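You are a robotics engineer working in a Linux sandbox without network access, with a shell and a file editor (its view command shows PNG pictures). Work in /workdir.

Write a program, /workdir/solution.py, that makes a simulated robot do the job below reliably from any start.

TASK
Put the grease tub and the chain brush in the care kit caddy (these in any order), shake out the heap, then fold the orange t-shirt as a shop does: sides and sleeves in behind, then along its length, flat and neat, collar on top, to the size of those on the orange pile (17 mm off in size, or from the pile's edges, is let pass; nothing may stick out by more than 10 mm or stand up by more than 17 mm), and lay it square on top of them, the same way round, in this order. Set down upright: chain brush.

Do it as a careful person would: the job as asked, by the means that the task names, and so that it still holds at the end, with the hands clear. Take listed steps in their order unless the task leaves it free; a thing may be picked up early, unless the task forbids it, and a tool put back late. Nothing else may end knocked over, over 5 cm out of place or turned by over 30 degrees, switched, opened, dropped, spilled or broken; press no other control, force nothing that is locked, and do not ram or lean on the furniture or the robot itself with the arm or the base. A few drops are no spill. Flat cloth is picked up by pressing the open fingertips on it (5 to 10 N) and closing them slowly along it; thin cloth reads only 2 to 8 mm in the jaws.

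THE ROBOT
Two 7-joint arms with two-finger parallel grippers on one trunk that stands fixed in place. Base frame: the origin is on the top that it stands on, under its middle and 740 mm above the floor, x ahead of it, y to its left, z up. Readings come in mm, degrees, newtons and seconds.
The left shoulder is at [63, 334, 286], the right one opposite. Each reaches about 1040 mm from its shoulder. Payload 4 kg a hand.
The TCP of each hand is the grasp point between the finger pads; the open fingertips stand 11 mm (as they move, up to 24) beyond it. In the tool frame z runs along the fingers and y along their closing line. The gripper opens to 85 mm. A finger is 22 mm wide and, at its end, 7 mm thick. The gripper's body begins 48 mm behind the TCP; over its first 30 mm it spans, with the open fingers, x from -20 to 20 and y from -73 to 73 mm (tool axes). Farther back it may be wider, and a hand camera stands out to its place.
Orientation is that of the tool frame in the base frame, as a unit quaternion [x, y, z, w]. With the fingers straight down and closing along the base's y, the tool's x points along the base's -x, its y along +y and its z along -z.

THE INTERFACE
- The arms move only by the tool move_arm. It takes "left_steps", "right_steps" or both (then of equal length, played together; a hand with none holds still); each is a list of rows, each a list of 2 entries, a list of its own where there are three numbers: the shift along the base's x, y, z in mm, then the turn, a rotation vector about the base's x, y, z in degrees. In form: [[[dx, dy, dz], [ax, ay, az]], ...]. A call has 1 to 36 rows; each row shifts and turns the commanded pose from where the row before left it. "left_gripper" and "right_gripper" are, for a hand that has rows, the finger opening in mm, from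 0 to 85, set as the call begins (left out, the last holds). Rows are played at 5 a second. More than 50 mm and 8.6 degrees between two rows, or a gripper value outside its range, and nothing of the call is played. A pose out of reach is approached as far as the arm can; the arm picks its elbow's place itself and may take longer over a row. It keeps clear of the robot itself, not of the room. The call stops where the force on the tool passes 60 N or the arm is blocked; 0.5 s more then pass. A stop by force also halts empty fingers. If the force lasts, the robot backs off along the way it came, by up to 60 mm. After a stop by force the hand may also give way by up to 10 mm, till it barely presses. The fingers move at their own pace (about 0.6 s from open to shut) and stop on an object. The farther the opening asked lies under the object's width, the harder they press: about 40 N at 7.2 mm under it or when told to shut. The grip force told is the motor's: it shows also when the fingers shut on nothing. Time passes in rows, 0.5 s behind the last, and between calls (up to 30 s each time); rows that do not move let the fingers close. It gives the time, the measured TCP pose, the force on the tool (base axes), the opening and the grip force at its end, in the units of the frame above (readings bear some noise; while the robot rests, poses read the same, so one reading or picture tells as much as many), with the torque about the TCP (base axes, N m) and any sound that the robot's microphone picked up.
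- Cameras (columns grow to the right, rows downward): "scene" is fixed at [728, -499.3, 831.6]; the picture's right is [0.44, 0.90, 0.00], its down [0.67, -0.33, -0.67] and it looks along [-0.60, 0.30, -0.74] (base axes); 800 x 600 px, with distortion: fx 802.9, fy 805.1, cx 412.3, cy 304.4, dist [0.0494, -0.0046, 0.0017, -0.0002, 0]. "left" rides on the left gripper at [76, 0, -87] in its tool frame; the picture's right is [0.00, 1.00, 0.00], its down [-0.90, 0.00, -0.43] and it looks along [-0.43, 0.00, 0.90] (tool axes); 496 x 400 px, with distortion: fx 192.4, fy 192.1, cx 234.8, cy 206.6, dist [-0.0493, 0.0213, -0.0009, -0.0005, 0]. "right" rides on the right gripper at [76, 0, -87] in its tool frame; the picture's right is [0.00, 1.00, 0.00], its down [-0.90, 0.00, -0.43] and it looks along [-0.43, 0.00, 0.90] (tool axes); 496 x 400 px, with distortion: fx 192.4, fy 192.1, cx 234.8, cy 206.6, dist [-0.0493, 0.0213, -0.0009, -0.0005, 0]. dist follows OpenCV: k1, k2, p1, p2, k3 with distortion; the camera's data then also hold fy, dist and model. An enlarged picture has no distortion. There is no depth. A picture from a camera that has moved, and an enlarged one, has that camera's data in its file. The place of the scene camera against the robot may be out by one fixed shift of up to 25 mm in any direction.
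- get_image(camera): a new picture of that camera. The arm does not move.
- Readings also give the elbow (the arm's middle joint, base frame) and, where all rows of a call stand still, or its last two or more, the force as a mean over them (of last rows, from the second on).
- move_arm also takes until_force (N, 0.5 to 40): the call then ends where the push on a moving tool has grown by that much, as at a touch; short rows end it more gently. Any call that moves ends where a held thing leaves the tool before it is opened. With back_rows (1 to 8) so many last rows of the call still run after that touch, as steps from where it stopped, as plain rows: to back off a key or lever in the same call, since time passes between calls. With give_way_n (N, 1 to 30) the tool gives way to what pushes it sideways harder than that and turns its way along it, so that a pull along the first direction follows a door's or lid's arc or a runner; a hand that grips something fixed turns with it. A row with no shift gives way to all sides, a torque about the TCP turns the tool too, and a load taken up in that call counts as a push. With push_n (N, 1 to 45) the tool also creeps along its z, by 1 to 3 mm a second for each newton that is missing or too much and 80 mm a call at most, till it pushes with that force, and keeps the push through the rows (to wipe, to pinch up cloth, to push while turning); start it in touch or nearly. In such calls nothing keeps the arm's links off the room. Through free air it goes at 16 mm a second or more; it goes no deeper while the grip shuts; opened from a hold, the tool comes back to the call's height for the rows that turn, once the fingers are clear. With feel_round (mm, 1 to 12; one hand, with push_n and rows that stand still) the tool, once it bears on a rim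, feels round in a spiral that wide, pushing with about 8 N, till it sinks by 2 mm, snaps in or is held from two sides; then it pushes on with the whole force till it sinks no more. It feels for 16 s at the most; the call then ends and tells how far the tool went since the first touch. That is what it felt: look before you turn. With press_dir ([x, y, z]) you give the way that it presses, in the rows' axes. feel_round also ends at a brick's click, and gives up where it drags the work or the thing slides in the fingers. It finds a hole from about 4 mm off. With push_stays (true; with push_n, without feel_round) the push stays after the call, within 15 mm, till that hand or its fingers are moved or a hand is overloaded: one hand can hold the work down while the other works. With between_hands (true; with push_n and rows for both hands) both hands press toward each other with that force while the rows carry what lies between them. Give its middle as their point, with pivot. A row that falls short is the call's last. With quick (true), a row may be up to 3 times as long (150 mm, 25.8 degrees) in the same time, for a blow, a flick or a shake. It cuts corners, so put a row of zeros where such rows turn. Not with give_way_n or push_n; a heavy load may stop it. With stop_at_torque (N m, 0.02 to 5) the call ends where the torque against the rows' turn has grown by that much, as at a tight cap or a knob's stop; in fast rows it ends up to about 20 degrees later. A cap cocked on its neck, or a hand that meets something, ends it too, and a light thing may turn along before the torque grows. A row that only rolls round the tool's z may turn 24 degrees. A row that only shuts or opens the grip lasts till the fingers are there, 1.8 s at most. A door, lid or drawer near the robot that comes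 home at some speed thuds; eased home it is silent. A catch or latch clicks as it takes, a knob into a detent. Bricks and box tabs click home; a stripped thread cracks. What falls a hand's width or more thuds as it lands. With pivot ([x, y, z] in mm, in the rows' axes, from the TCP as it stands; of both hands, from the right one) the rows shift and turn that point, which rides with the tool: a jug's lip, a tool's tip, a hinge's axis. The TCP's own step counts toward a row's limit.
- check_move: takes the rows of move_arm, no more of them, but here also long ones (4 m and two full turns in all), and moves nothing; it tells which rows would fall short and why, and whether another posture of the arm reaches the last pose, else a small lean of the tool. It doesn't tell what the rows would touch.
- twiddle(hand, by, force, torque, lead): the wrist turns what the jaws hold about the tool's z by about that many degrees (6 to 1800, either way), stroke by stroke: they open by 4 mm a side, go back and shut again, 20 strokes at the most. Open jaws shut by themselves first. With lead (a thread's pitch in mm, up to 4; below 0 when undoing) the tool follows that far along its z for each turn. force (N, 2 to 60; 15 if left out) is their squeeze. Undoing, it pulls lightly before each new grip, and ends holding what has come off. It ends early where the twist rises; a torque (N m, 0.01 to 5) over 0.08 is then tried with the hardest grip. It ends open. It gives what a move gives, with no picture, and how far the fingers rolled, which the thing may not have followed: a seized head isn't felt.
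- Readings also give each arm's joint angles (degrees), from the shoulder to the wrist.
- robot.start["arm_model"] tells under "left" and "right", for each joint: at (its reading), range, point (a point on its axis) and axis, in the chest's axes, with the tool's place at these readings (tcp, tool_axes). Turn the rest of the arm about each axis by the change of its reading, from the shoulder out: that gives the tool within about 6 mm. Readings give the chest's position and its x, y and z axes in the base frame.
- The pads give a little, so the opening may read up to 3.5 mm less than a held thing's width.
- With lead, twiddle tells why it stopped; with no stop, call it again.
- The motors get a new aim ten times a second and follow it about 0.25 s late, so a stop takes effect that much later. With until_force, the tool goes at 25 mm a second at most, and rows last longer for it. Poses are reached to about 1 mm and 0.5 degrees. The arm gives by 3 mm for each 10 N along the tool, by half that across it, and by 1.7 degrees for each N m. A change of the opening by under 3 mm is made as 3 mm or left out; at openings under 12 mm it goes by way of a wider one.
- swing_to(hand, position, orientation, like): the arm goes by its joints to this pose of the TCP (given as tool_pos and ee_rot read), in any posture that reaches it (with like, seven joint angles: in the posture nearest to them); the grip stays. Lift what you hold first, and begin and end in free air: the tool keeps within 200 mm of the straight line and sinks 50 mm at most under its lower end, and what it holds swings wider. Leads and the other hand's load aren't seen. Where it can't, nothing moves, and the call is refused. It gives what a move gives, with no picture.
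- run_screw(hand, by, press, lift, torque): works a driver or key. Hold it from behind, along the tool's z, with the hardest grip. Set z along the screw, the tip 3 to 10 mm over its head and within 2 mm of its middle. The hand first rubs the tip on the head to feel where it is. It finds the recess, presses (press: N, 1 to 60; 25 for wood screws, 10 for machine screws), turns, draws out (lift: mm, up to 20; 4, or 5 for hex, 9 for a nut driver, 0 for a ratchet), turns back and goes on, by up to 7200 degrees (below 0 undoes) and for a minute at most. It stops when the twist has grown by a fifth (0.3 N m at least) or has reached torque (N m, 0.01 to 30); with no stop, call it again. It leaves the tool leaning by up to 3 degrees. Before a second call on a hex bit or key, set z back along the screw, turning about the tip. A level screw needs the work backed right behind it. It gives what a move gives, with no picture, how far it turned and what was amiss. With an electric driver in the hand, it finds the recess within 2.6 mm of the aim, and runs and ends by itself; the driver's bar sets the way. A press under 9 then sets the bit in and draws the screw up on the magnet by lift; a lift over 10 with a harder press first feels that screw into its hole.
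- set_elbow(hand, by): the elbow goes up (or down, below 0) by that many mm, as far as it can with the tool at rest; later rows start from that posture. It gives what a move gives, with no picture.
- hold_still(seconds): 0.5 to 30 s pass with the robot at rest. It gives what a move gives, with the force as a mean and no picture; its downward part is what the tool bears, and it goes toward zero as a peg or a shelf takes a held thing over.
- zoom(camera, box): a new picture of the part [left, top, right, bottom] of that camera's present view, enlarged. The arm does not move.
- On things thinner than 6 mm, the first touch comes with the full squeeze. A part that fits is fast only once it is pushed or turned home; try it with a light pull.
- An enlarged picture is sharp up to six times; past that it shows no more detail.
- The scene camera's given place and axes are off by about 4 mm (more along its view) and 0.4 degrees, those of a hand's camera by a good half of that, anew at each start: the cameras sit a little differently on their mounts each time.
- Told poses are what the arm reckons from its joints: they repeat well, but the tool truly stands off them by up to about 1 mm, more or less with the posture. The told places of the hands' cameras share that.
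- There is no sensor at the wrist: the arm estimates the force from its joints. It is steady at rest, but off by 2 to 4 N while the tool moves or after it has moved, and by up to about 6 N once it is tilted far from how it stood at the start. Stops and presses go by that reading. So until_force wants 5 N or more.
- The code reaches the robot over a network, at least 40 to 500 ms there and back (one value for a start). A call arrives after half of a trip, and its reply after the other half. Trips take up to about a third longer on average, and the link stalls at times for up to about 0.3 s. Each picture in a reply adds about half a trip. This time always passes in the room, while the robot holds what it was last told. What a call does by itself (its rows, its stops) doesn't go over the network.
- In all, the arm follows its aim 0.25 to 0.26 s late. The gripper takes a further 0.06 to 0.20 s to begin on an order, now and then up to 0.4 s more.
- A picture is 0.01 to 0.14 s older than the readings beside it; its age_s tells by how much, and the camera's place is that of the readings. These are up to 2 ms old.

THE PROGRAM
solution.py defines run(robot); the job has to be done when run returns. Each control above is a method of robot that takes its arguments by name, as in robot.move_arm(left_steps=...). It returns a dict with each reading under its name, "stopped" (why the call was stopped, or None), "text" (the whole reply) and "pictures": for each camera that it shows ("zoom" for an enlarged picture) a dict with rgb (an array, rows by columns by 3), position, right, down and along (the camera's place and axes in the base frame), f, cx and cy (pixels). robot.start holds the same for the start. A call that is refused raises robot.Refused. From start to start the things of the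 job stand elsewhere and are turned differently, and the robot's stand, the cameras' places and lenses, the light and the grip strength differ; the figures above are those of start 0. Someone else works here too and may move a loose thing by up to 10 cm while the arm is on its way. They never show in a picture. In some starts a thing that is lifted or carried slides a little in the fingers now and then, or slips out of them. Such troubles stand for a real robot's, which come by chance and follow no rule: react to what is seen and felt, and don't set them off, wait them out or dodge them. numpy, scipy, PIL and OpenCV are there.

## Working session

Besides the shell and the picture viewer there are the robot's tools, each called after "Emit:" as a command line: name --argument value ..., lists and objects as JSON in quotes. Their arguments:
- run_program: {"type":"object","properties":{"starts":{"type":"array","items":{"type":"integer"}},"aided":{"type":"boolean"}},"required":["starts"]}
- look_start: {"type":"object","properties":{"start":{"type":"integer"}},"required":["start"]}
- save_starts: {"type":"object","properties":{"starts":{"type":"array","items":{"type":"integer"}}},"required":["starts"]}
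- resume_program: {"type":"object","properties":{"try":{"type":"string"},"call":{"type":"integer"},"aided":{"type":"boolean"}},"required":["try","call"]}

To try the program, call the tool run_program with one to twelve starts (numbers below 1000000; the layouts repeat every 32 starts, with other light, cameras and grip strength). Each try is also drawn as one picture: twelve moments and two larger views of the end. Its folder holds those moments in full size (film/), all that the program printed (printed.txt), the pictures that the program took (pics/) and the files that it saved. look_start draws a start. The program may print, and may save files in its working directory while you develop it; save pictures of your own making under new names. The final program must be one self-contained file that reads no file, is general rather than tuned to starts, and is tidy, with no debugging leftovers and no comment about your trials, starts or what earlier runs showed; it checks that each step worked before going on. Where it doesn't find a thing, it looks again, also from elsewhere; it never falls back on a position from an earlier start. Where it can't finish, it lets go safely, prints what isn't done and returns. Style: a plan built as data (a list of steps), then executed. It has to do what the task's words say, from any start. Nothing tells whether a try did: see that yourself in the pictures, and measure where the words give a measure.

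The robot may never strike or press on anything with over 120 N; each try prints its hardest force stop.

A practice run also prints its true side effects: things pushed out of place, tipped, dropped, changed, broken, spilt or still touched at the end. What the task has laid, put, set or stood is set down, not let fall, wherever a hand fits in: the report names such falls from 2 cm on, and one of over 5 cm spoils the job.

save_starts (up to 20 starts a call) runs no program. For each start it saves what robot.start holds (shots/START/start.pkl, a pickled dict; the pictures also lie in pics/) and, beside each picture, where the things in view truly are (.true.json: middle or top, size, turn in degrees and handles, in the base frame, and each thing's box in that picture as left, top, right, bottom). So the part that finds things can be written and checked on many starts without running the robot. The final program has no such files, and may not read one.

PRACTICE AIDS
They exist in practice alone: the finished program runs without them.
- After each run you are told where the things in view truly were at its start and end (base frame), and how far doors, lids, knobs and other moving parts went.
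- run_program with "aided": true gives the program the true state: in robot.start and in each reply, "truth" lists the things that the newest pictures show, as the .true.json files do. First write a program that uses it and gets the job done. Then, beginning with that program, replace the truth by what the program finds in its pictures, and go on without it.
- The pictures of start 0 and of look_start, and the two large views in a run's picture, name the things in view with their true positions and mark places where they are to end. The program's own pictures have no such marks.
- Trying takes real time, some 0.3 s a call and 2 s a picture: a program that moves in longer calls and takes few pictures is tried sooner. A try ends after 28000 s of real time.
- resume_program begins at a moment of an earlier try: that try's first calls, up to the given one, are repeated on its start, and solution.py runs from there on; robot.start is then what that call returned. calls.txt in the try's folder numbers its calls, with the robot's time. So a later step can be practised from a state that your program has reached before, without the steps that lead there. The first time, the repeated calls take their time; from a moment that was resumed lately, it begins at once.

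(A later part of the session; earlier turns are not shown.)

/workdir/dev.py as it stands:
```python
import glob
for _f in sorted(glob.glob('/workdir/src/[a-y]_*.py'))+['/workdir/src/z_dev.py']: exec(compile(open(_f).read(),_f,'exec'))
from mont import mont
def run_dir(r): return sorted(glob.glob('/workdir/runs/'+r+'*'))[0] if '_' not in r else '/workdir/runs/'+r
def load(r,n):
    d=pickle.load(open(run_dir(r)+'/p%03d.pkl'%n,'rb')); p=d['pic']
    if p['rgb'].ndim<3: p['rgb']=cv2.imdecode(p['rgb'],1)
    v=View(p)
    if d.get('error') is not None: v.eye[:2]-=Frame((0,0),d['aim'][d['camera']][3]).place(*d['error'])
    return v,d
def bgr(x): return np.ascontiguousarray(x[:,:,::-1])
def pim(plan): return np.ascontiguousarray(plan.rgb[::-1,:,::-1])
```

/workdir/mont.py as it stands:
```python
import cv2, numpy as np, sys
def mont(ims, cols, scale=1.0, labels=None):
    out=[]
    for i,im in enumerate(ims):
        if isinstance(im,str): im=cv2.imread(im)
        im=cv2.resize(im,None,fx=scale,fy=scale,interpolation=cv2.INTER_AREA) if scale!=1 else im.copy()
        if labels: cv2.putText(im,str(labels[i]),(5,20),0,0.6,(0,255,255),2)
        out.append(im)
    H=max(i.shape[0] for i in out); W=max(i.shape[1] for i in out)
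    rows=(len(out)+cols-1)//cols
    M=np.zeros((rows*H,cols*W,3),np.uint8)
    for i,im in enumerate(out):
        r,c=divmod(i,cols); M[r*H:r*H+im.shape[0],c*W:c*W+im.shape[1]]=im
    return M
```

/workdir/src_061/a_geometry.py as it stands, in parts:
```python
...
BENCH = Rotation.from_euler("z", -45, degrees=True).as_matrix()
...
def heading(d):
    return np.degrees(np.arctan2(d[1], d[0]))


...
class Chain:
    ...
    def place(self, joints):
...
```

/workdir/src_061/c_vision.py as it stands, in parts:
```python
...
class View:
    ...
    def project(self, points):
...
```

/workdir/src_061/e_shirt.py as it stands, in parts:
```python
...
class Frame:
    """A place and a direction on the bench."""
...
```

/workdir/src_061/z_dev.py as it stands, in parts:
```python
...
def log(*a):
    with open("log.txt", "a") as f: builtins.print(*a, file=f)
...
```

View /workdir/v/a.png

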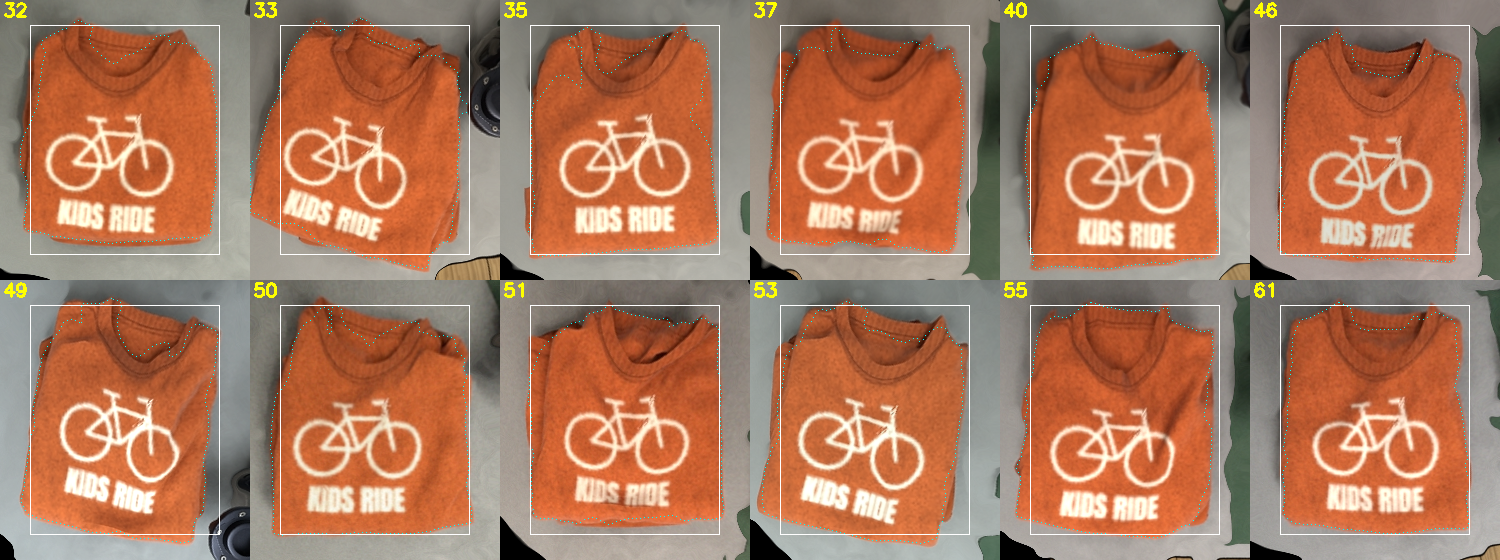

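```bash
cd /workdir && cat src/i_pile.py; ls runs/062_start33 | grep -v '^p[0-9]' | tr '\n' ' '; ls runs/062_start33/pics | tail -4; ls runs/062_start33/film
```

```text
# ---------------------------------------------------------------------------------------------
# Onto the pile
# ---------------------------------------------------------------------------------------------
PILE_AREA = ((-560.0, BENCH_EDGE), (-60.0, 220.0))
PILE_VIEWS = ((-270, -30), (-350, -60), (-240, -110))
PILE_SIZE, PILE_TOP, PILE_MIDDLE = np.array([189.0, 229.0]), 62.0, np.array([0.0, -108.0])
DRAWN_OUT = ((-0.085, 1.04), (0.09, 0.87), (0.37, 0.64), (0.645, 0.385), (0.855, 0.17))


def round_post(arms, to_pile):
    """Swings the left arm between its own foot and the post, to the pile's side of them or back."""
    here, there = (-20, -100) if to_pile else (-100, -20)
    if (heading(arms.aim["left"][:2] - FOOT["left"]) < -60) != to_pile:
        arms.travel({"left": [*(FOOT["left"] + 235 * toward(here)), 385, here - 20]})
        arms.swing("left", np.array([*(FOOT["left"] + 235 * toward(there)), 385, there - 20, 0, 0]))


def find_pile(job):
    """Finds the top shirt of the orange pile, and the way its collar points."""
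    arms = job.arms
    round_post(arms, True)
    centre = find_cloth(arms, "left", [viewpoint(place, 480, -120) for place in PILE_VIEWS], PILE_AREA, PILE_TOP - 10)
    for height, yaw in ((420, -120), (440, -100), (400, -140)):
        arms.travel({"left": viewpoint(centre, height, yaw)})
        plan = close_look(arms, "left", centre - 190, centre + 190, PILE_TOP - 10)
        mask = cloth_mask(plan)
        centre = plan.grid[mask].mean(0)
        fits = [fit_outline(plan, mask, FOLDED, Frame(centre + 113 * toward(angle), angle)) for angle in (60, 90, 120)]
        job.pile, misfit = min(fits, key=lambda fit: np.abs(fit[1]).mean())
        log("pile", job.pile.origin.round(), round(job.pile.angle, 1), np.abs(misfit).mean().round(1)) #DEV
        if np.abs(misfit).mean() < 6:
            round_post(arms, False)
            return
    raise Trouble("the pile's outline is not clear")


def clear_bottles(job):
    """Draws the folded shirt back by its fold, where a bottle leaves no room for a hand at its shoulders."""
    for _ in range(2):
        survey(job, -120, 400, 12)
        own = align_frame(job, -200)
        bottles = [job.shirt.own(centre) for centre, height in job.bottles if height > 50]
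        room = min([y + 0.5 * max(abs(abs(x) - 72) - 25, 0) for x, y in bottles if y > -30], default=np.inf)
        log("room", np.round(room)) #DEV
        if room > 36:
            return
        fold = job.shirt.place(0, own[abs(own[:, 0]) < 12, 1].min())
        tug(job.arms, fold, -job.shirt.along, min(56 - room, 35), 0, -100)
        job.sight = None


def hanging(frame, width, z):
    """Stops for both hands as they hold the folded shirt by its shoulders; the frame points the way its collar will."""
    return pair(frame.origin, frame.angle - 90, width, z, (frame.angle - 270, frame.angle + 90))


def pinch_layers(arms, shirt, places, inner, outer):
    """Pinches the folded shirt from its upper edge to a line across it, with the inner fingers kept on that line."""
    opening, width = outer - inner, places[1] - places[0]
    line = Frame(shirt.place(places.mean(), (inner + outer) / 2), shirt.angle + 180)
    arms.grip(HANDS, opening)
    arms.steer(in_turn(hanging(line, width, 40)), cant=-4)
    arms.go({hand: grazing(arms.aim[hand], opening) for hand in HANDS}, step=10)
    for gap in (*np.linspace(opening, 15, 5)[1:], 0):
        by = (opening - 15) / 8 - 0.5 if gap else 3
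        arms.go({hand: grazing(moved(arms.aim[hand], by * line.along), max(gap, 10)) for hand in HANDS}, grip=gap)


def hangs_below(arms, frame, level):
    """Whether cloth hangs down past a level, between the hands."""
    view = arms.look("scene")
    x, z = np.meshgrid(np.arange(-110.0, 110, 2), np.arange(0.0, 300, 2))
    pixels = view.project(np.dstack([frame.place(x, 0), z])).astype(np.float32)
    cloth = opened(orange(cv2.remap(view.rgb, pixels[..., 0], pixels[..., 1], cv2.INTER_LINEAR)), 2)
    log("hangs to", [z[cloth & (abs(x - k) < 15)].min(initial=999) for k in (-60, 0, 60)], "level", round(level)) #DEV
    return np.sum(cloth & (z < level)) > 60


def take_shoulders(job):
    """Pinches all layers of the folded shirt at both its shoulders, and lifts it."""
    own = align_frame(job, -200)
    arms, shirt = job.arms, job.shirt
    rows = np.array([side_edges(own, -50, 6), side_edges(own, -90, 25)])
    places, top = np.array([rows[:, 1].max() + 20, rows[:, 0].min() - 20]), collar_top(own)
    edge = max(own[abs(own[:, 0] - x) < 9, 1].max() for x in places)
    fold = np.mean([own[abs(own[:, 0] - x) < 15, 1].min() for x in places / 2])
    inner = top - np.clip(85 + 1.6 * (top - fold - 235), 70, 115)
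    line = Frame(shirt.place(places.mean(), inner + 40), shirt.angle + 180)
    log("shoulders", rows.round().tolist(), "top", top.round(), "edge", edge.round(), "L", (top - fold).round(), "inner", (inner - top).round()) #DEV
    arms.travel({"left": [*line.place(130, 60), 240, line.angle - 270]})
    arms.travel({"right": [[400, 120, 260, 130], [*line.place(-110, -20), 220, line.angle + 30]]})
    arms.steer(in_turn(hanging(line, np.ptp(places) + 30, 130)))
    pinch_layers(arms, shirt, places, inner, min(edge + 2, inner + 84))
    if min(arms.gap(hand) for hand in HANDS) < 5.3 or DEV.pop("repinch", 0):
        log("layers again", arms.gap("left"), arms.gap("right")) #DEV
        arms.grip(HANDS, 26)
        arms.go({hand: moved(arms.aim[hand], up=45) for hand in HANDS}, step=12)
        places, inner = places + [4, -4], inner - 9
        pinch_layers(arms, shirt, places, inner, min(edge + 2, inner + 84))
    line, width, reach = Frame(shirt.place(places.mean(), inner + 9), line.angle), np.ptp(places), inner - fold + 5

    def lead(*way):
        arms.steer(in_turn(*[hanging(Frame(line.place(0, y), line.angle), width, z) for y, z in way]), step=25)

    def all_layers():
        log("layers", arms.gap("left"), arms.gap("right")) #DEV
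        return min(arms.gap(hand) for hand in HANDS) > 3.2

    way_back = [(0, 10)]
    if all_layers():
        lead((15, 55), (50, 120))
        way_back = [(15, 55), (-5, 12)]
    if all_layers():
        lead((105, 175), (155, 240), (160, 320))
        way_back = [(250, 400), (310, 380), (310, 330), (190, 220), (60, 90), (-35, 12)]
    if all_layers() and not hangs_below(arms, Frame(line.place(0, 160), line.angle), 320 - reach - 75):
        job.held = width, reach, top - fold - 16
        return
    lead(*way_back)
    stroke_out(arms, shirt.along, 25, {hand: 12 for hand in HANDS})
    raise Trouble("a hand does not hold all layers")


def lay_on_pile(job):
    """Carries the hanging shirt round the post and draws it onto the pile, its fold first."""
    arms, pile, (width, reach, length) = job.arms, job.pile, job.held
    fold = -106 - length / 2

    def over_pile(*way):
        return in_turn(*[hanging(Frame(pile.place(0, y), pile.angle), width, PILE_TOP + z) for y, z in way])

    clear = reach + 62
    way = [Frame((10, 160), 125), Frame((-120, 90), 110), Frame((pile.origin[0] - 10, 40), (pile.angle + 100) / 2)]
    arms.steer(in_turn(*[hanging(frame, width, PILE_TOP + clear + z) for frame, z in zip(way, (-20, 0, 0))]), step=35)
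    arms.steer(over_pile((-130, clear), (fold - 8, clear - 12)), step=30)
    check_hold(arms, HANDS)
    arms.steer(over_pile(*[(fold + y * reach, z * reach) for y, z in DRAWN_OUT], (fold + reach, 10)), step=20, spacing=22)
    check_hold(arms, HANDS)
    arms.grip(HANDS, 36)
    with contextlib.suppress(OutOfReach):
        arms.steer(over_pile((fold + reach + 8, 14), (5, 14)), step=12, spacing=25, graze=True)
    with contextlib.suppress(OutOfReach):
        arms.steer({hand: [moved(arms.aim[hand][:4], -10 * pile.along, 50)] for hand in HANDS}, step=25)
    arms.steer(in_turn(hanging(Frame(pile.place(0, -60), pile.angle), width + 50, 240)), step=25, spacing=70)
    arms.steer({"right": [[-50, 110, 260, 170], [200, 150, 300, 120]]}, spacing=70)


def top_shirt(job):
    """The places that the laid shirt covers, in the pile's frame, and its height at each."""
    if job.relief is None:
        arms, centre, yaw, views = job.arms, job.pile.place(0, -112), -120, []
        for side in (0, -1, 1):
            arms.travel({"left": viewpoint(centre + side * 70 * left_of(toward(yaw)), 410, yaw)}, grip=60)
            arms.untwist("left")
            views.append(close_view(arms, "left", centre - 150, centre + 150, 80))
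        log("PILE", DEV["n"] - 4) #DEV
        x, y = np.meshgrid(np.arange(-125, 125.0), np.arange(-255, 40.0))
        height = relief(views, job.pile.place(x, y), PILE_TOP + np.arange(-4, 62, 1.5)) - PILE_TOP
        height = ndimage.gaussian_filter(height, 3)
        pixels = views[0].project(np.dstack([job.pile.place(x, y), PILE_TOP + np.maximum(height, 8)])).astype(np.float32)
        colour = closed(orange(cv2.remap(views[0].rgb, pixels[..., 0], pixels[..., 1], cv2.INTER_LINEAR)), 12)
        raised = height > np.where((y > -58) & (abs(x) < 45), 2, 11)
        parts = blobs(opened(ndimage.binary_fill_holes(ndimage.binary_fill_holes(colour) & raised), 4), 20000)
        if not parts:
            raise Trouble("the shirt is not seen on the pile")
        job.relief = np.stack([x, y], -1)[parts[0]], height[parts[0]]
        log("edges", top_edges(job.relief[0]).round().tolist(), "high", job.relief[1].max().round()) #DEV
    return job.relief


def top_edges(own):
    """The laid shirt's lowest x and y, and its highest x and y."""
    sides = np.median([side_edges(own, y, 5) for y in range(-180, -40, 10)], 0)
    fold = np.percentile([own[abs(own[:, 0] - x) < 3, 1].min(initial=0) for x in range(-70, 71, 5)], 20)
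    return np.array([[sides[1], fold], [sides[0], own[:, 1].max()]])


def humps(own, height, least):
    """The places that stand up, from the fold to the collar."""
    height, found = height * np.all(np.abs(own - PILE_MIDDLE) < [84, 108], 1), []
    while height.max() > least and len(found) < 7:
        found.append(np.clip(own[np.argmax(height)], PILE_MIDDLE - [74, 98], PILE_MIDDLE + [74, 104]))
        log("pat", found[-1], height.max().round()) #DEV
        height[norm(own - found[-1]) < 36] = 0
    return sorted(found, key=lambda hump: hump[1])


def press(job, x, way, turn):
    """Leads the left hand's fingertips along a way on the pile, given as y and height, from above and back up."""
    arms, pile = job.arms, job.pile
    (first, _), (last, _) = way[0], way[-1]
    yaw = nearest_yaw("left", pile.place(x, first), pile.angle + turn, -130 - 0.67 * turn)
    arms.travel({"left": [*pile.place(x, first), PILE_TOP + 70, yaw]}, grip=22)
    end = grazing(arms.plan({"left": [[*pile.place(x, last), PILE_TOP + 9, yaw]]}, cant=0)["left"][-1], 22)
    arms.go({"left": [moved(end, (y - last) * pile.along, PILE_TOP + z + 1) for y, z in [(first, 70), *way, (last, 70)]]}, step=21)
    job.relief = None


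def pat_down(job, limits):
    """Presses the places that stand up, once for each of some heights."""
    for least in limits:
        for x, y in humps(*top_shirt(job), least):
            press(job, x, [(y, 9), (y, 9)], 0)


def smooth_collar(job):
    """Strokes both ends of the collar outward."""
    own = top_shirt(job)[0]
    neck = np.mean(top_edges(own)[:, 0])
    for side in (1, -1):
        half = own[abs(side * (own[:, 0] - neck) - 50) < 32]
        x, y = half[half[:, 1] > half[:, 1].max() - 3].mean(0)
        log("collar", round(x), round(y)) #DEV
        press(job, x, [(y - 34, 40), (y - 24, 20), (y - 14, 14), (y - 4, 13), (y + 4, 13)], 90)


def draw_square(job):
    """Draws the shirt by its fold or by its shoulders, where its ends lie off those of the pile."""
    arms, pile = job.arms, job.pile
    for _ in range(2):
        own = top_shirt(job)[0]
        fold, top = top_edges(own)[:, 1] - PILE_MIDDLE[1]
        spare = np.clip(PILE_SIZE[1] - 8 - (top - fold), 0, 12)
        if spare < 7 and max(-fold, top) < PILE_SIZE[1] / 2 + 7 and min(-fold, top) > PILE_SIZE[1] / 2 - 13:
            return
        to_fold, to_collar = (spare + top + fold) / 2, (spare - top - fold) / 2
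        log("square", round(fold), round(top), round(to_fold), round(to_collar)) #DEV
        if to_fold > 4:
            edge = pile.place(0, np.median([own[abs(own[:, 0] - x) < 3, 1].min() for x in range(-20, 21, 5)]))
            tug(arms, edge, -pile.along, min(to_fold + 7, 28), PILE_TOP + 5, -190)
            job.relief = None
        if to_collar > 6:
            for x in (-66, 66):
                edge = pile.place(x, own[abs(own[:, 0] - x) < 8, 1].max())
                tug(arms, edge, pile.along, min(to_collar + 6, 24), PILE_TOP + 5, -190)
            job.relief = None


def check_pile(job):
    """Measures the laid shirt against the pile."""
    own, height = top_shirt(job)
    edges = top_edges(own)
    size, off = edges[1] - edges[0] - PILE_SIZE, np.abs(edges - PILE_MIDDLE) - PILE_SIZE / 2
    if max(np.abs(size).max(), np.abs(off).max()) > 17:
        raise Trouble("it is off by %.0f mm in size and by %.0f mm at an edge" % (np.abs(size).max(), np.abs(off).max()))
    if height.max() > np.median(height) + 17:
        raise Trouble("a part stands up by %.0f mm" % (height.max() - np.median(height)))
calls.txt d024_heap.jpg d026_apex.jpg d028_hem.jpg film film.png log.txt pics printed.txt solution.py states.txt 371_left.json
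371_left.png
372_zoom.json
372_zoom.png
00_0s.png
01_33s.png
02_62s.png
03_88s.png
04_118s.png
05_150s.png
06_204s.png
07_256s.png
08_323s.png
09_392s.png
10_510s.png
11_600s.png
```

```bash
cd /workdir && cat fin.py pk.py; python3 pk.py 062 0.8
```

```text
"fin.py RUN [scale]: outline of the laid shirt against the true pile, before and after the pats"
from dev import *
import sys,re
run_=sys.argv[1]; sc=float(sys.argv[2]) if len(sys.argv)>2 else 1.0
def truth(r,n,f):
    for m in range(n,0,-1):
        ts=[t for t in load(r,m)[1]['truth'] or [] if f(t)]
        if ts: return max(ts,key=lambda t:t['centre'][2])
ims=[]
for d in sorted(glob.glob('runs/%s_start*'%run_),key=lambda d:int(d.split('start')[1])):
    r=d[5:]; L=open(d+'/log.txt').read(); P=[int(x) for x in re.findall(r'^PILE (\d+)',L,re.M)]
    if not P: print(r,*re.findall('TROUBLE.*',L)); continue
    out=[]
    for n in (P[0],P[-1]):
        t=truth(r,n,lambda t:t['name'].startswith('folded')); F=Frame((BENCH.T@t['centre'])[:2],135+t['yaw']); vs=[load(r,n+k)[0] for k in (0,2,4)]
        X,Y=np.meshgrid(np.arange(125,-125,-1.),np.arange(140,-140,-1.)); G=F.place(X,Y); H=relief(vs,G,np.arange(58,124,1.5)); Z=np.maximum(ndimage.gaussian_filter(H,3),70)
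        def ortho(v):
            px=v.project(np.dstack([G,Z])).astype(np.float32); return cv2.remap(cv2.GaussianBlur(v.rgb,(0,0),0.4),px[...,0],px[...,1],cv2.INTER_LINEAR)
        im=ortho(vs[0]); col=ndimage.binary_fill_holes(closed(orange(im),9))
        m=blobs(opened(ndimage.binary_fill_holes(col&((H>73)|(Y>50)&(abs(X)<45)&(H>64))),4),100)[0]
        xs=[np.nanmedian(f(np.where(m,X,np.nan)[60:220],1)) for f in (np.nanmin,np.nanmax)]; fold=np.nanmedian(np.nanmin(np.where(m,Y,np.nan)[:,65:185],0))
        s=truth(r,n+4,lambda t:t['name']=='orange t-shirt'); C=F.own(np.array([BENCH.T@c for c in s['own_corners']+[s['neck']]])[:,:2])
        out.append('x %4d..%3d (%4d..%3d) y %4d(%4d)..%3d len %d top %d med %d neck %3d,%3d hem %3d %3d'%(*xs,X[m].min(),X[m].max(),fold,Y[m].min(),Y[m].max(),Y[m].max()-Y[m].min(),s['top_z']-62,np.median(H[m])-62,*C[4],C[0,1],C[1,1]))
    print(r[9:].rjust(3),re.findall(r' L \d+',L)[-1],re.findall(r'layers (.*)',L)[-1],out[0][out[0].index('y '):out[0].index(' med')],'->',out[1])
    im=bgr(im); im=np.clip(im*200./np.median(im[...,2][m]),0,255).astype(np.uint8)
    for c in cv2.findContours(m.astype(np.uint8),cv2.RETR_LIST,cv2.CHAIN_APPROX_NONE)[0]: im[c[::4,0,1],c[::4,0,0]]=(255,255,0)
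    cv2.rectangle(im,(30,25),(219,254),(255,255,255),1); im=cv2.resize(im,None,fx=1/sc,fy=1/sc,interpolation=cv2.INTER_AREA); cv2.putText(im,r[9:],(3,16),0,0.6,(0,255,255),2); ims.append(im)
n=6; ims+=[ims[0]*0]*(-len(ims)%n)
cv2.imwrite('v/a.png',np.vstack([np.hstack(ims[i:i+n]) for i in range(0,len(ims),n)]))
"pk.py RUN scale: face-down packages in their aligned frames"
from dev import *
import sys,re
run_,sc=sys.argv[1],float(sys.argv[2])
class J: pass
ims=[]
for d in sorted(glob.glob('runs/%s_start*'%run_),key=lambda d:int(d.split('start')[1])):
    L=open(d+'/log.txt').read(); S=[eval(l.replace('np.float64','')) for l in open(d+'/states.txt')]
    pics={m[0]:int(m[1]) for m in re.findall(r'== (.*) call \d+ pic (\d+)',L)}; st={s['name']:s for s in S}; name='lift the folded shirt'
    if name not in pics: continue
    v,dd=load(d[5:],pics[name]); j=J(); j.shirt=Frame(*st[name]['shirt']); plan=v.plan(np.add(CLOTH_AREA[0],[-60,0]),CLOTH_AREA[1],12); j.sight=plan,cloth_mask(plan); align_frame(j,-200); F=j.shirt
    X,Y=np.meshgrid(np.arange(115,-115,-sc),np.arange(15,-260,-sc)); px=v.project(np.dstack([F.place(X,Y),np.interp(-Y,[20,45,200,230],[8,26,26,14])])).astype(np.float32)
    im=bgr(cv2.remap(cv2.GaussianBlur(v.rgb,(0,0),0.3*sc),px[...,0],px[...,1],cv2.INTER_LINEAR)); im=np.clip(im*200./np.median(im[...,2]),0,255).astype(np.uint8)
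    p=lambda x,y:(int((115-x)/sc),int((15-y)/sc))
    for y in (0,-50,-75,-100,-225,-240):
        for x in (-72,72): cv2.line(im,p(x-6,y),p(x+6,y),(255,255,0),1)
    t=[t for t in dd['truth'] or [] if t['name']=='orange t-shirt']
    if t:
        C=F.own(np.array([BENCH.T@c for c in t[0]['own_corners']+[t[0]['neck']]])[:,:2])
        for c in C: cv2.circle(im,p(*c),3,(0,255,0),-1)
    cv2.putText(im,d.split('start')[1],(3,16),0,0.6,(0,255,255),2); ims.append(im)
n=6; ims+=[ims[0]*0]*(-len(ims)%n)
cv2.imwrite('v/a.png',np.vstack([np.hstack(ims[i:i+n]) for i in range(0,len(ims),n)]))
```

View /workdir/v/a.png

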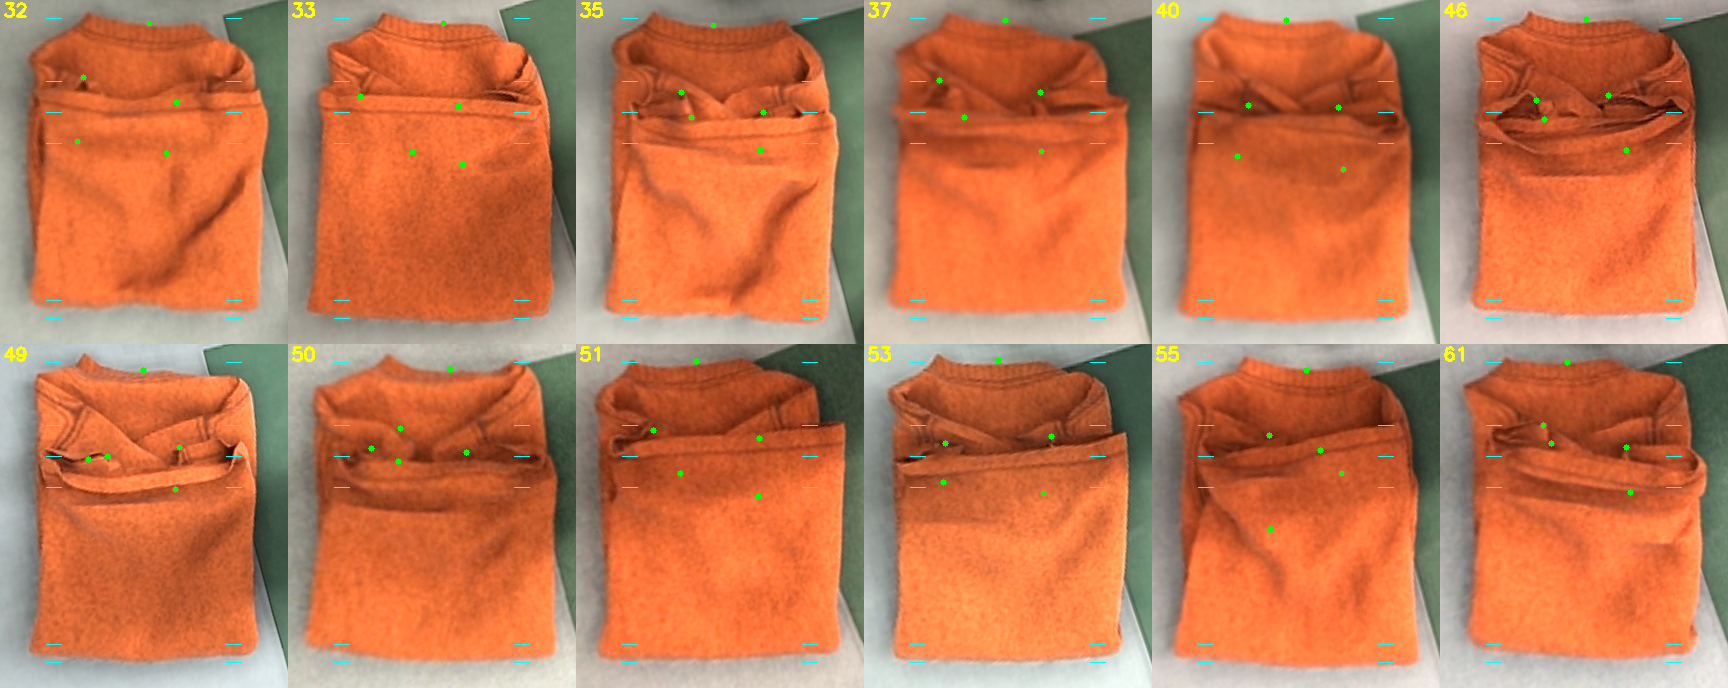

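```bash
cd /workdir && cat > hg.py <<'E'
"hg.py RUN..: hanging package (scene camera) beside the first view on the pile"
from dev import *
import sys,re
ims=[]
for run_ in sys.argv[1:]:
  for d in sorted(glob.glob('runs/%s_start*'%run_),key=lambda d:int(d.split('start')[1])):
    r=d[5:]; L=open(d+'/log.txt').read(); P=[int(x) for x in re.findall(r'^PILE (\d+)',L,re.M)]
    if not P: continue
    n=int(re.findall(r'pic (\d+) scene.*\nhangs to',L)[-1]); v,dd=load(r,n); a,b=dd['aim']['left'],dd['aim']['right']
    F=Frame((a[:2]+b[:2])/2,heading(b[:2]-a[:2])+90)
    x,z=np.meshgrid(np.arange(-130.,130),np.arange(340.,100,-1)); px=v.project(np.dstack([F.place(x,0),z])).astype(np.float32)
    im=cv2.remap(v.rgb,px[...,0],px[...,1],cv2.INTER_LINEAR); print(r,re.findall(r'hangs to.*',L)[-1].replace('np.float64',''),re.findall(r'layers (.*)',L)[-1])
    im=bgr(im); cv2.putText(im,r[9:],(3,16),0,0.6,(0,255,255),2); ims.append(im)
n=6; ims+=[ims[0]*0]*(-len(ims)%n)
cv2.imwrite('v/a.png',np.vstack([np.hstack(ims[i:i+n]) for i in range(0,len(ims),n)]))
E
python3 hg.py 062
```

```text
062_start32 hangs to [(186.0), (192.0), (190.0)] level 97 7.2 6.7
062_start33 hangs to [(186.0), (196.0), (198.0)] level 103 8.1 7.5
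062_start35 hangs to [(186.0), (184.0), (178.0)] level 93 6.8 7.6
062_start37 hangs to [(208.0), (214.0), (212.0)] level 90 7.1 8.3
062_start40 hangs to [(190.0), (208.0), (188.0)] level 103 5.9 8.6
062_start46 hangs to [(184.0), (198.0), (176.0)] level 91 8.4 7.6
062_start49 hangs to [(182.0), (182.0), (184.0)] level 100 6.8 7.7
062_start50 hangs to [(140.0), (144.0), (156.0)] level 101 8.3 6.4
062_start51 hangs to [(182.0), (192.0), (188.0)] level 91 5.9 7.3
062_start53 hangs to [(216.0), (198.0), (212.0)] level 101 8.0 7.6
062_start55 hangs to [(234.0), (164.0), (176.0)] level 94 7.6 6.5
062_start61 hangs to [(184.0), (188.0), (190.0)] level 90 6.8 8.4
```

View /workdir/v/a.png

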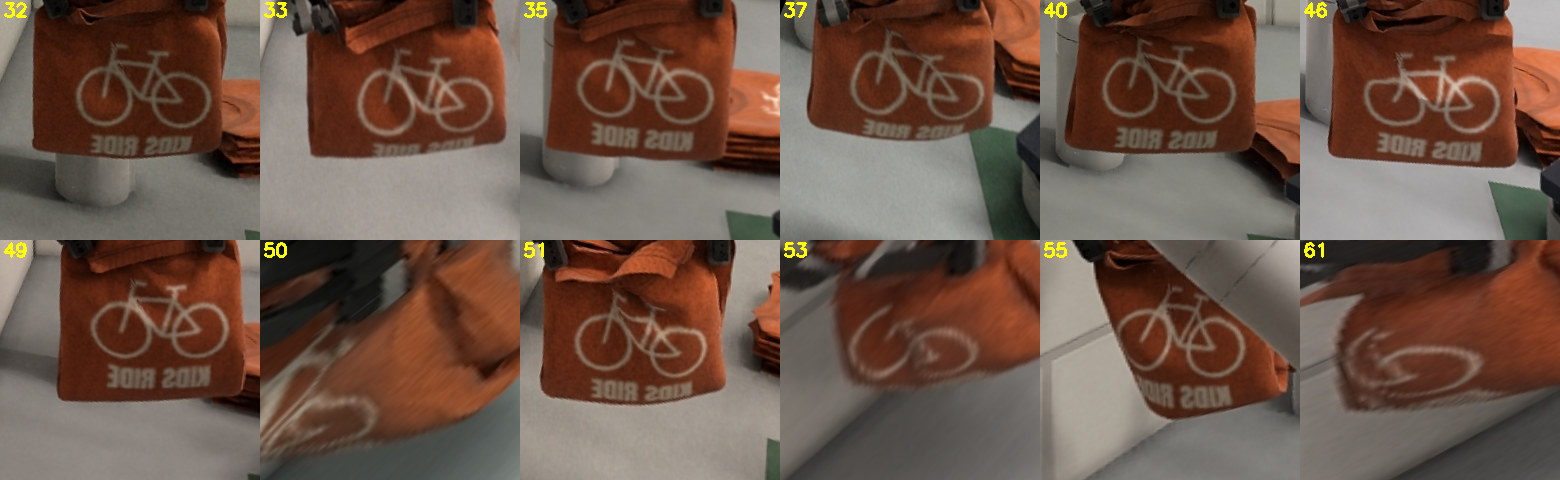

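```bash
cd /workdir && for s in 33 49; do grep -h "^pile" runs/062_start$s/log.txt; awk '/== lay the shirt on the pile/{f=1} /== pat the shirt flat/{f=0} f' runs/062_start$s/log.txt | cut -c1-175 | head -24; done
```

```text
pile [-174.   30.] 81.9 2.0
== lay the shirt on the pile call 194 pic 48
#195 l  8 r 62 t396.4 [37, 137, 269, -132, 0, 0] e1.9 F [0, 2, 1] gap 8.1  sw-1 q 62 -4 -13 113 0 70 102 
#195 r  8 r 62 t396.4 [123, 230, 270, 228, -32, -18] e2.0 F [-2, 1, 0] gap 7.5  sw-57 q 9 52 -74 76 12 84 106 
#196 elbow right by -21 sw -57 -> -64 want -64 [  9.  56. -81.  76.  18.  87. 102.] 397.6 [ 1.6  0.9 -1.1  0.1  0.  -0.1]  []
#197 l  4 r 48 t399.1 [-44, 123, 245, -145, 0, 0] e1.3 F [4, 2, 1] gap 8.1  sw-5 q 70 -11 -16 122 -3 67 105 
#197 r  4 r 48 t399.1 [65, 199, 245, 215, -26, -15] e2.5 F [-2, 2, 1] gap 7.5  sw-53 q 14 48 -75 85 17 74 84 
#198 elbow right by -33 sw -54 -> -64 want -64 [ 14.  54. -84.  86.  25.  77.  77.] 400.4 [ 0.9  1.4 -1.3  0.  -0.2  0.1]  []
#199 l  4 r 53 t401.9 [-113, 95, 255, -152, 0, 0] e1.5 F [1, 0, 0] gap 8.1  sw-12 q 75 -15 -25 122 -7 71 99 
#199 r  4 r 53 t401.9 [5, 157, 255, 207, -26, -15] e2.9 F [0, 0, 0] gap 7.5  sw-58 q 18 49 -83 90 21 70 63 
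#200 elbow left by 3 sw -13 -> -13 want 0 [ 76. -15. -26. 123.  -7.  71.  99.] 403.0 [ 0.3  0.6 -1.7  0.1 -0.2 -0.1]  []
#201 elbow right by -17 sw -59 -> -65 want -64 [ 19.  53. -88.  90.  27.  73.  59.] 404.2 [ 1.4  1.9 -1.4 -0.  -0.1  0. ]  []
#202 l  2 r 59 t405.3 [-147, 82, 260, -156, 0, 0] e1.7 F [1, 0, -1] gap 8.1  sw-16 q 78 -16 -31 121 -8 72 95 
#202 r  2 r 59 t405.3 [-26, 135, 260, 204, -26, -15] e2.2 F [-1, 1, 1] gap 7.5  sw-61 q 22 49 -87 91 24 69 52 
#203 elbow left by 6 sw -16 -> -16 want 0 [ 78. -16. -31. 122.  -9.  72.  96.] 406.4 [ 0.5  1.4 -1.4  0.2  0.   0. ]  []
#204 l  2 r 43 t407.6 [-181, 68, 265, -160, 0, 0] e1.7 F [1, 1, 0] gap 8.1  sw-18 q 80 -16 -37 119 -10 73 91 
#204 r  2 r 43 t407.6 [-57, 114, 265, 200, -26, -15] e2.1 F [-1, 2, 0] gap 7.5  sw-58 q 26 47 -86 92 23 66 45 
#205 elbow left by 8 sw -18 -> -18 want 0 [ 80. -16. -37. 120. -10.  73.  92.] 408.6 [ 0.7  1.  -1.4 -0.1  0.1  0.1]  []
#206 elbow right by -16 sw -59 -> -65 want -64 [ 26.  52. -91.  92.  29.  69.  41.] 409.8 [ 1.   1.7 -1.2  0.1 -0.2 -0. ]  []
#207 l  1 r 81 t410.7 [-204, 59, 264, -166, 0, 0] e1.9 F [1, 1, 1] gap 8.1  sw-18 q 82 -15 -41 118 -10 73 91 
#207 r  1 r 81 t410.7 [-77, 90, 265, 194, -26, -15] e2.5 F [0, 2, -1] gap 7.5  sw-60 q 28 48 -88 94 26 65 32 
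#208 elbow left by 8 sw -18 -> -3 want 0 [129. -11.  -7. 120.  -2.  71.  76.] 413.2 [ 0.4  1.1 -1.6 -0.1 -0.  -0.2]  []
#209 elbow right by -11 sw -61 -> -64 want -64 [ 29.  50. -92.  94.  29.  66.  30.] 414.4 [ 1.4  1.6 -1.2  0.1  0.   0.1]  []
#210 l  2 r112 t415.8 [-249, 39, 264, -179, 0, 0] e1.9 F [1, 0, 1] gap 8.1  sw-2 q 133 -7 -13 116 -1 70 78 
#210 r  2 r112 t415.8 [-117, 43, 265, 181, -26, -15] e2.4 F [0, 1, 0] gap 7.5  sw-56 q 34 44 -87 97 25 59 13 
pile [-251.  111.] 112.9 1.5
== lay the shirt on the pile call 195 pic 48
#196 l 10 r 71 t382.6 [-3, 128, 260, -139, 0, 0] e1.4 F [1, 2, -1] gap 6.8  sw-3 q 66 -7 -14 117 -1 69 103 
#196 r 10 r 71 t382.6 [90, 210, 261, 222, -32, -18] e0.7 F [1, 0, -1] gap 7.7  sw-56 q 10 51 -75 81 12 79 97 
#197 elbow right by -25 sw -57 -> -67 want -64 [  9.  57. -85.  82.  21.  81.  90.] 383.9 [ 0.9  1.3  0.6  0.  -0.1  0.4]  []
#198 l  4 r 46 t385.3 [-77, 110, 254, -149, 0, 0] e1.0 F [0, 1, -2] gap 6.8  sw-8 q 74 -13 -19 122 -4 70 101 
#198 r  4 r 46 t385.3 [33, 177, 254, 211, -26, -15] e1.0 F [1, -1, 0] gap 7.7  sw-56 q 17 48 -79 87 19 73 73 
#199 elbow left by 2 sw -9 -> -8 want 0 [ 75. -13. -19. 123.  -4.  70. 102.] 386.3 [ 0.3  1.  -0.  -0.   0.   0.2]  []
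#200 elbow right by -26 sw -56 -> -66 want -64 [ 16.  54. -88.  88.  27.  76.  66.] 387.6 [0.5 0.7 0.2 0.2 0.1 0.1]  []
#201 l  2 r 56 t388.6 [-111, 97, 259, -152, 0, 0] e1.3 F [0, 0, 0] gap 6.8  sw-12 q 77 -15 -24 122 -6 71 98 
#201 r  2 r 56 t388.6 [2, 155, 259, 207, -26, -15] e0.9 F [2, 0, 0] gap 7.7  sw-62 q 19 51 -87 89 25 72 59 
#202 elbow left by 3 sw -12 -> -12 want 0 [ 77. -15. -24. 122.  -6.  72.  98.] 389.6 [ 0.5  1.4 -0.1  0.   0.1  0.2]  []
#203 l  2 r 36 t390.6 [-145, 84, 264, -157, 0, 0] e2.0 F [0, 1, -2] gap 6.8  sw-15 q 80 -15 -29 120 -7 73 95 
#203 r  2 r 36 t390.6 [-28, 134, 264, 204, -26, -15] e0.7 F [3, 0, 0] gap 7.7  sw-59 q 22 48 -85 91 23 69 53 
#204 elbow left by 5 sw -15 -> -3 want 0 [114. -14.  -6. 122.  -1.  72.  82.] 392.7 [ 0.7  2.   0.3 -0.3  0.1  0.2]  []
#205 l  6 r 72 t394.5 [-251, 46, 268, -162, 0, 0] e1.6 F [0, 2, -2] gap 6.8  sw-5 q 123 -8 -22 116 -3 71 62 TIGHT {'wall': (3, 0)}
#205 r  6 r 72 t394.5 [-129, 86, 269, 198, -25, -15] e1.2 F [2, 0, 0] gap 7.7  sw-53 q 38 44 -79 89 21 63 38 
#206 elbow right by -35 sw -53 -> -66 want -64 [ 38.  52. -91.  89.  34.  68.  29.] 395.9 [0.7 0.9 0.3 0.1 0.3 0.1]  []
#207 l  4 r 53 t397.5 [-323, 23, 269, -164, 0, 0] e1.3 F [1, 2, -1] gap 6.8  sw0 q 128 0 -33 110 0 70 47 
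#207 r  4 r 53 t397.5 [-199, 59, 269, 196, -26, -15] e1.2 F [2, -1, 0] gap 7.7  sw-63 q 49 51 -86 84 35 65 21 
   > right hand out of reach, approached as far as the arm can: row 11 (row 11: the arm would meet the robot's body; short by 11.0 mm and 6.0 degrees)
#208 l 12 r 62 t401.0 [-228, -110, 258, -157, 11, -2] e11.8 F [-1, 3, -1] gap 6.8  sw7 q 130 14 -25 97 18 72 42 
#208 r 12 r 62 t401.0 [-113, -49, 260, 203, -9, -39] e24.2 F [-1, 0, 1] gap 7.7  sw-70 q 51 59 -87 84 20 82 24 TIGHT {'post': (-1, 11)}
   > right hand out of reach, approached as far as the arm can: row 1 (row 1: the arm would meet the robot's body; short by 6.0 mm and 6.0 degrees)
#209 l  6 r 25 t402.5 [-226, -112, 258, -158, 12, -1] e9.7 F [-2, 3, 0] gap 6.8  sw5 q 136 14 -17 96 16 72 43 TIGHT {'other arm': (2, 5)}
```

```bash
cd /workdir && cat > first.py <<'E'
"first.py RUN..: first view of the laid shirt, and its skew"
from dev import *
import sys,re
ims=[]
def truth(r,n,f):
    for m in range(n,0,-1):
        ts=[t for t in load(r,m)[1]['truth'] or [] if f(t)]
        if ts: return max(ts,key=lambda t:t['centre'][2])
for run_ in sys.argv[1:]:
  for d in sorted(glob.glob('runs/%s_start*'%run_),key=lambda d:int(d.split('start')[1])):
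    r=d[5:]; L=open(d+'/log.txt').read(); P=[int(x) for x in re.findall(r'^PILE (\d+)',L,re.M)]
    if not P: continue
    n=P[0]; t=truth(r,n,lambda t:t['name'].startswith('folded')); F=Frame((BENCH.T@t['centre'])[:2],135+t['yaw']); v=load(r,n)[0]
    X,Y=np.meshgrid(np.arange(135,-135,-1.1),np.arange(150,-140,-1.1)); px=v.project(np.dstack([F.place(X,Y),X*0+82])).astype(np.float32)
    im=bgr(cv2.remap(cv2.GaussianBlur(v.rgb,(0,0),0.4),px[...,0],px[...,1],cv2.INTER_LINEAR)); im=np.clip(im*200./np.median(im[80:200,60:180,2]),0,255).astype(np.uint8)
    cv2.rectangle(im,(37,32),(209,240),(255,255,255),1); cv2.putText(im,'%s L%d %d,%d a%d'%(r[9:],int(r[9:])%32,*F.origin,F.angle),(3,14),0,0.5,(0,255,255),2); ims.append(im)
n=6; ims+=[ims[0]*0]*(-len(ims)%n)
cv2.imwrite('v/a.png',np.vstack([np.hstack(ims[i:i+n]) for i in range(0,len(ims),n)]))
E
python3 first.py 061 062
```

```text
(no output)
```

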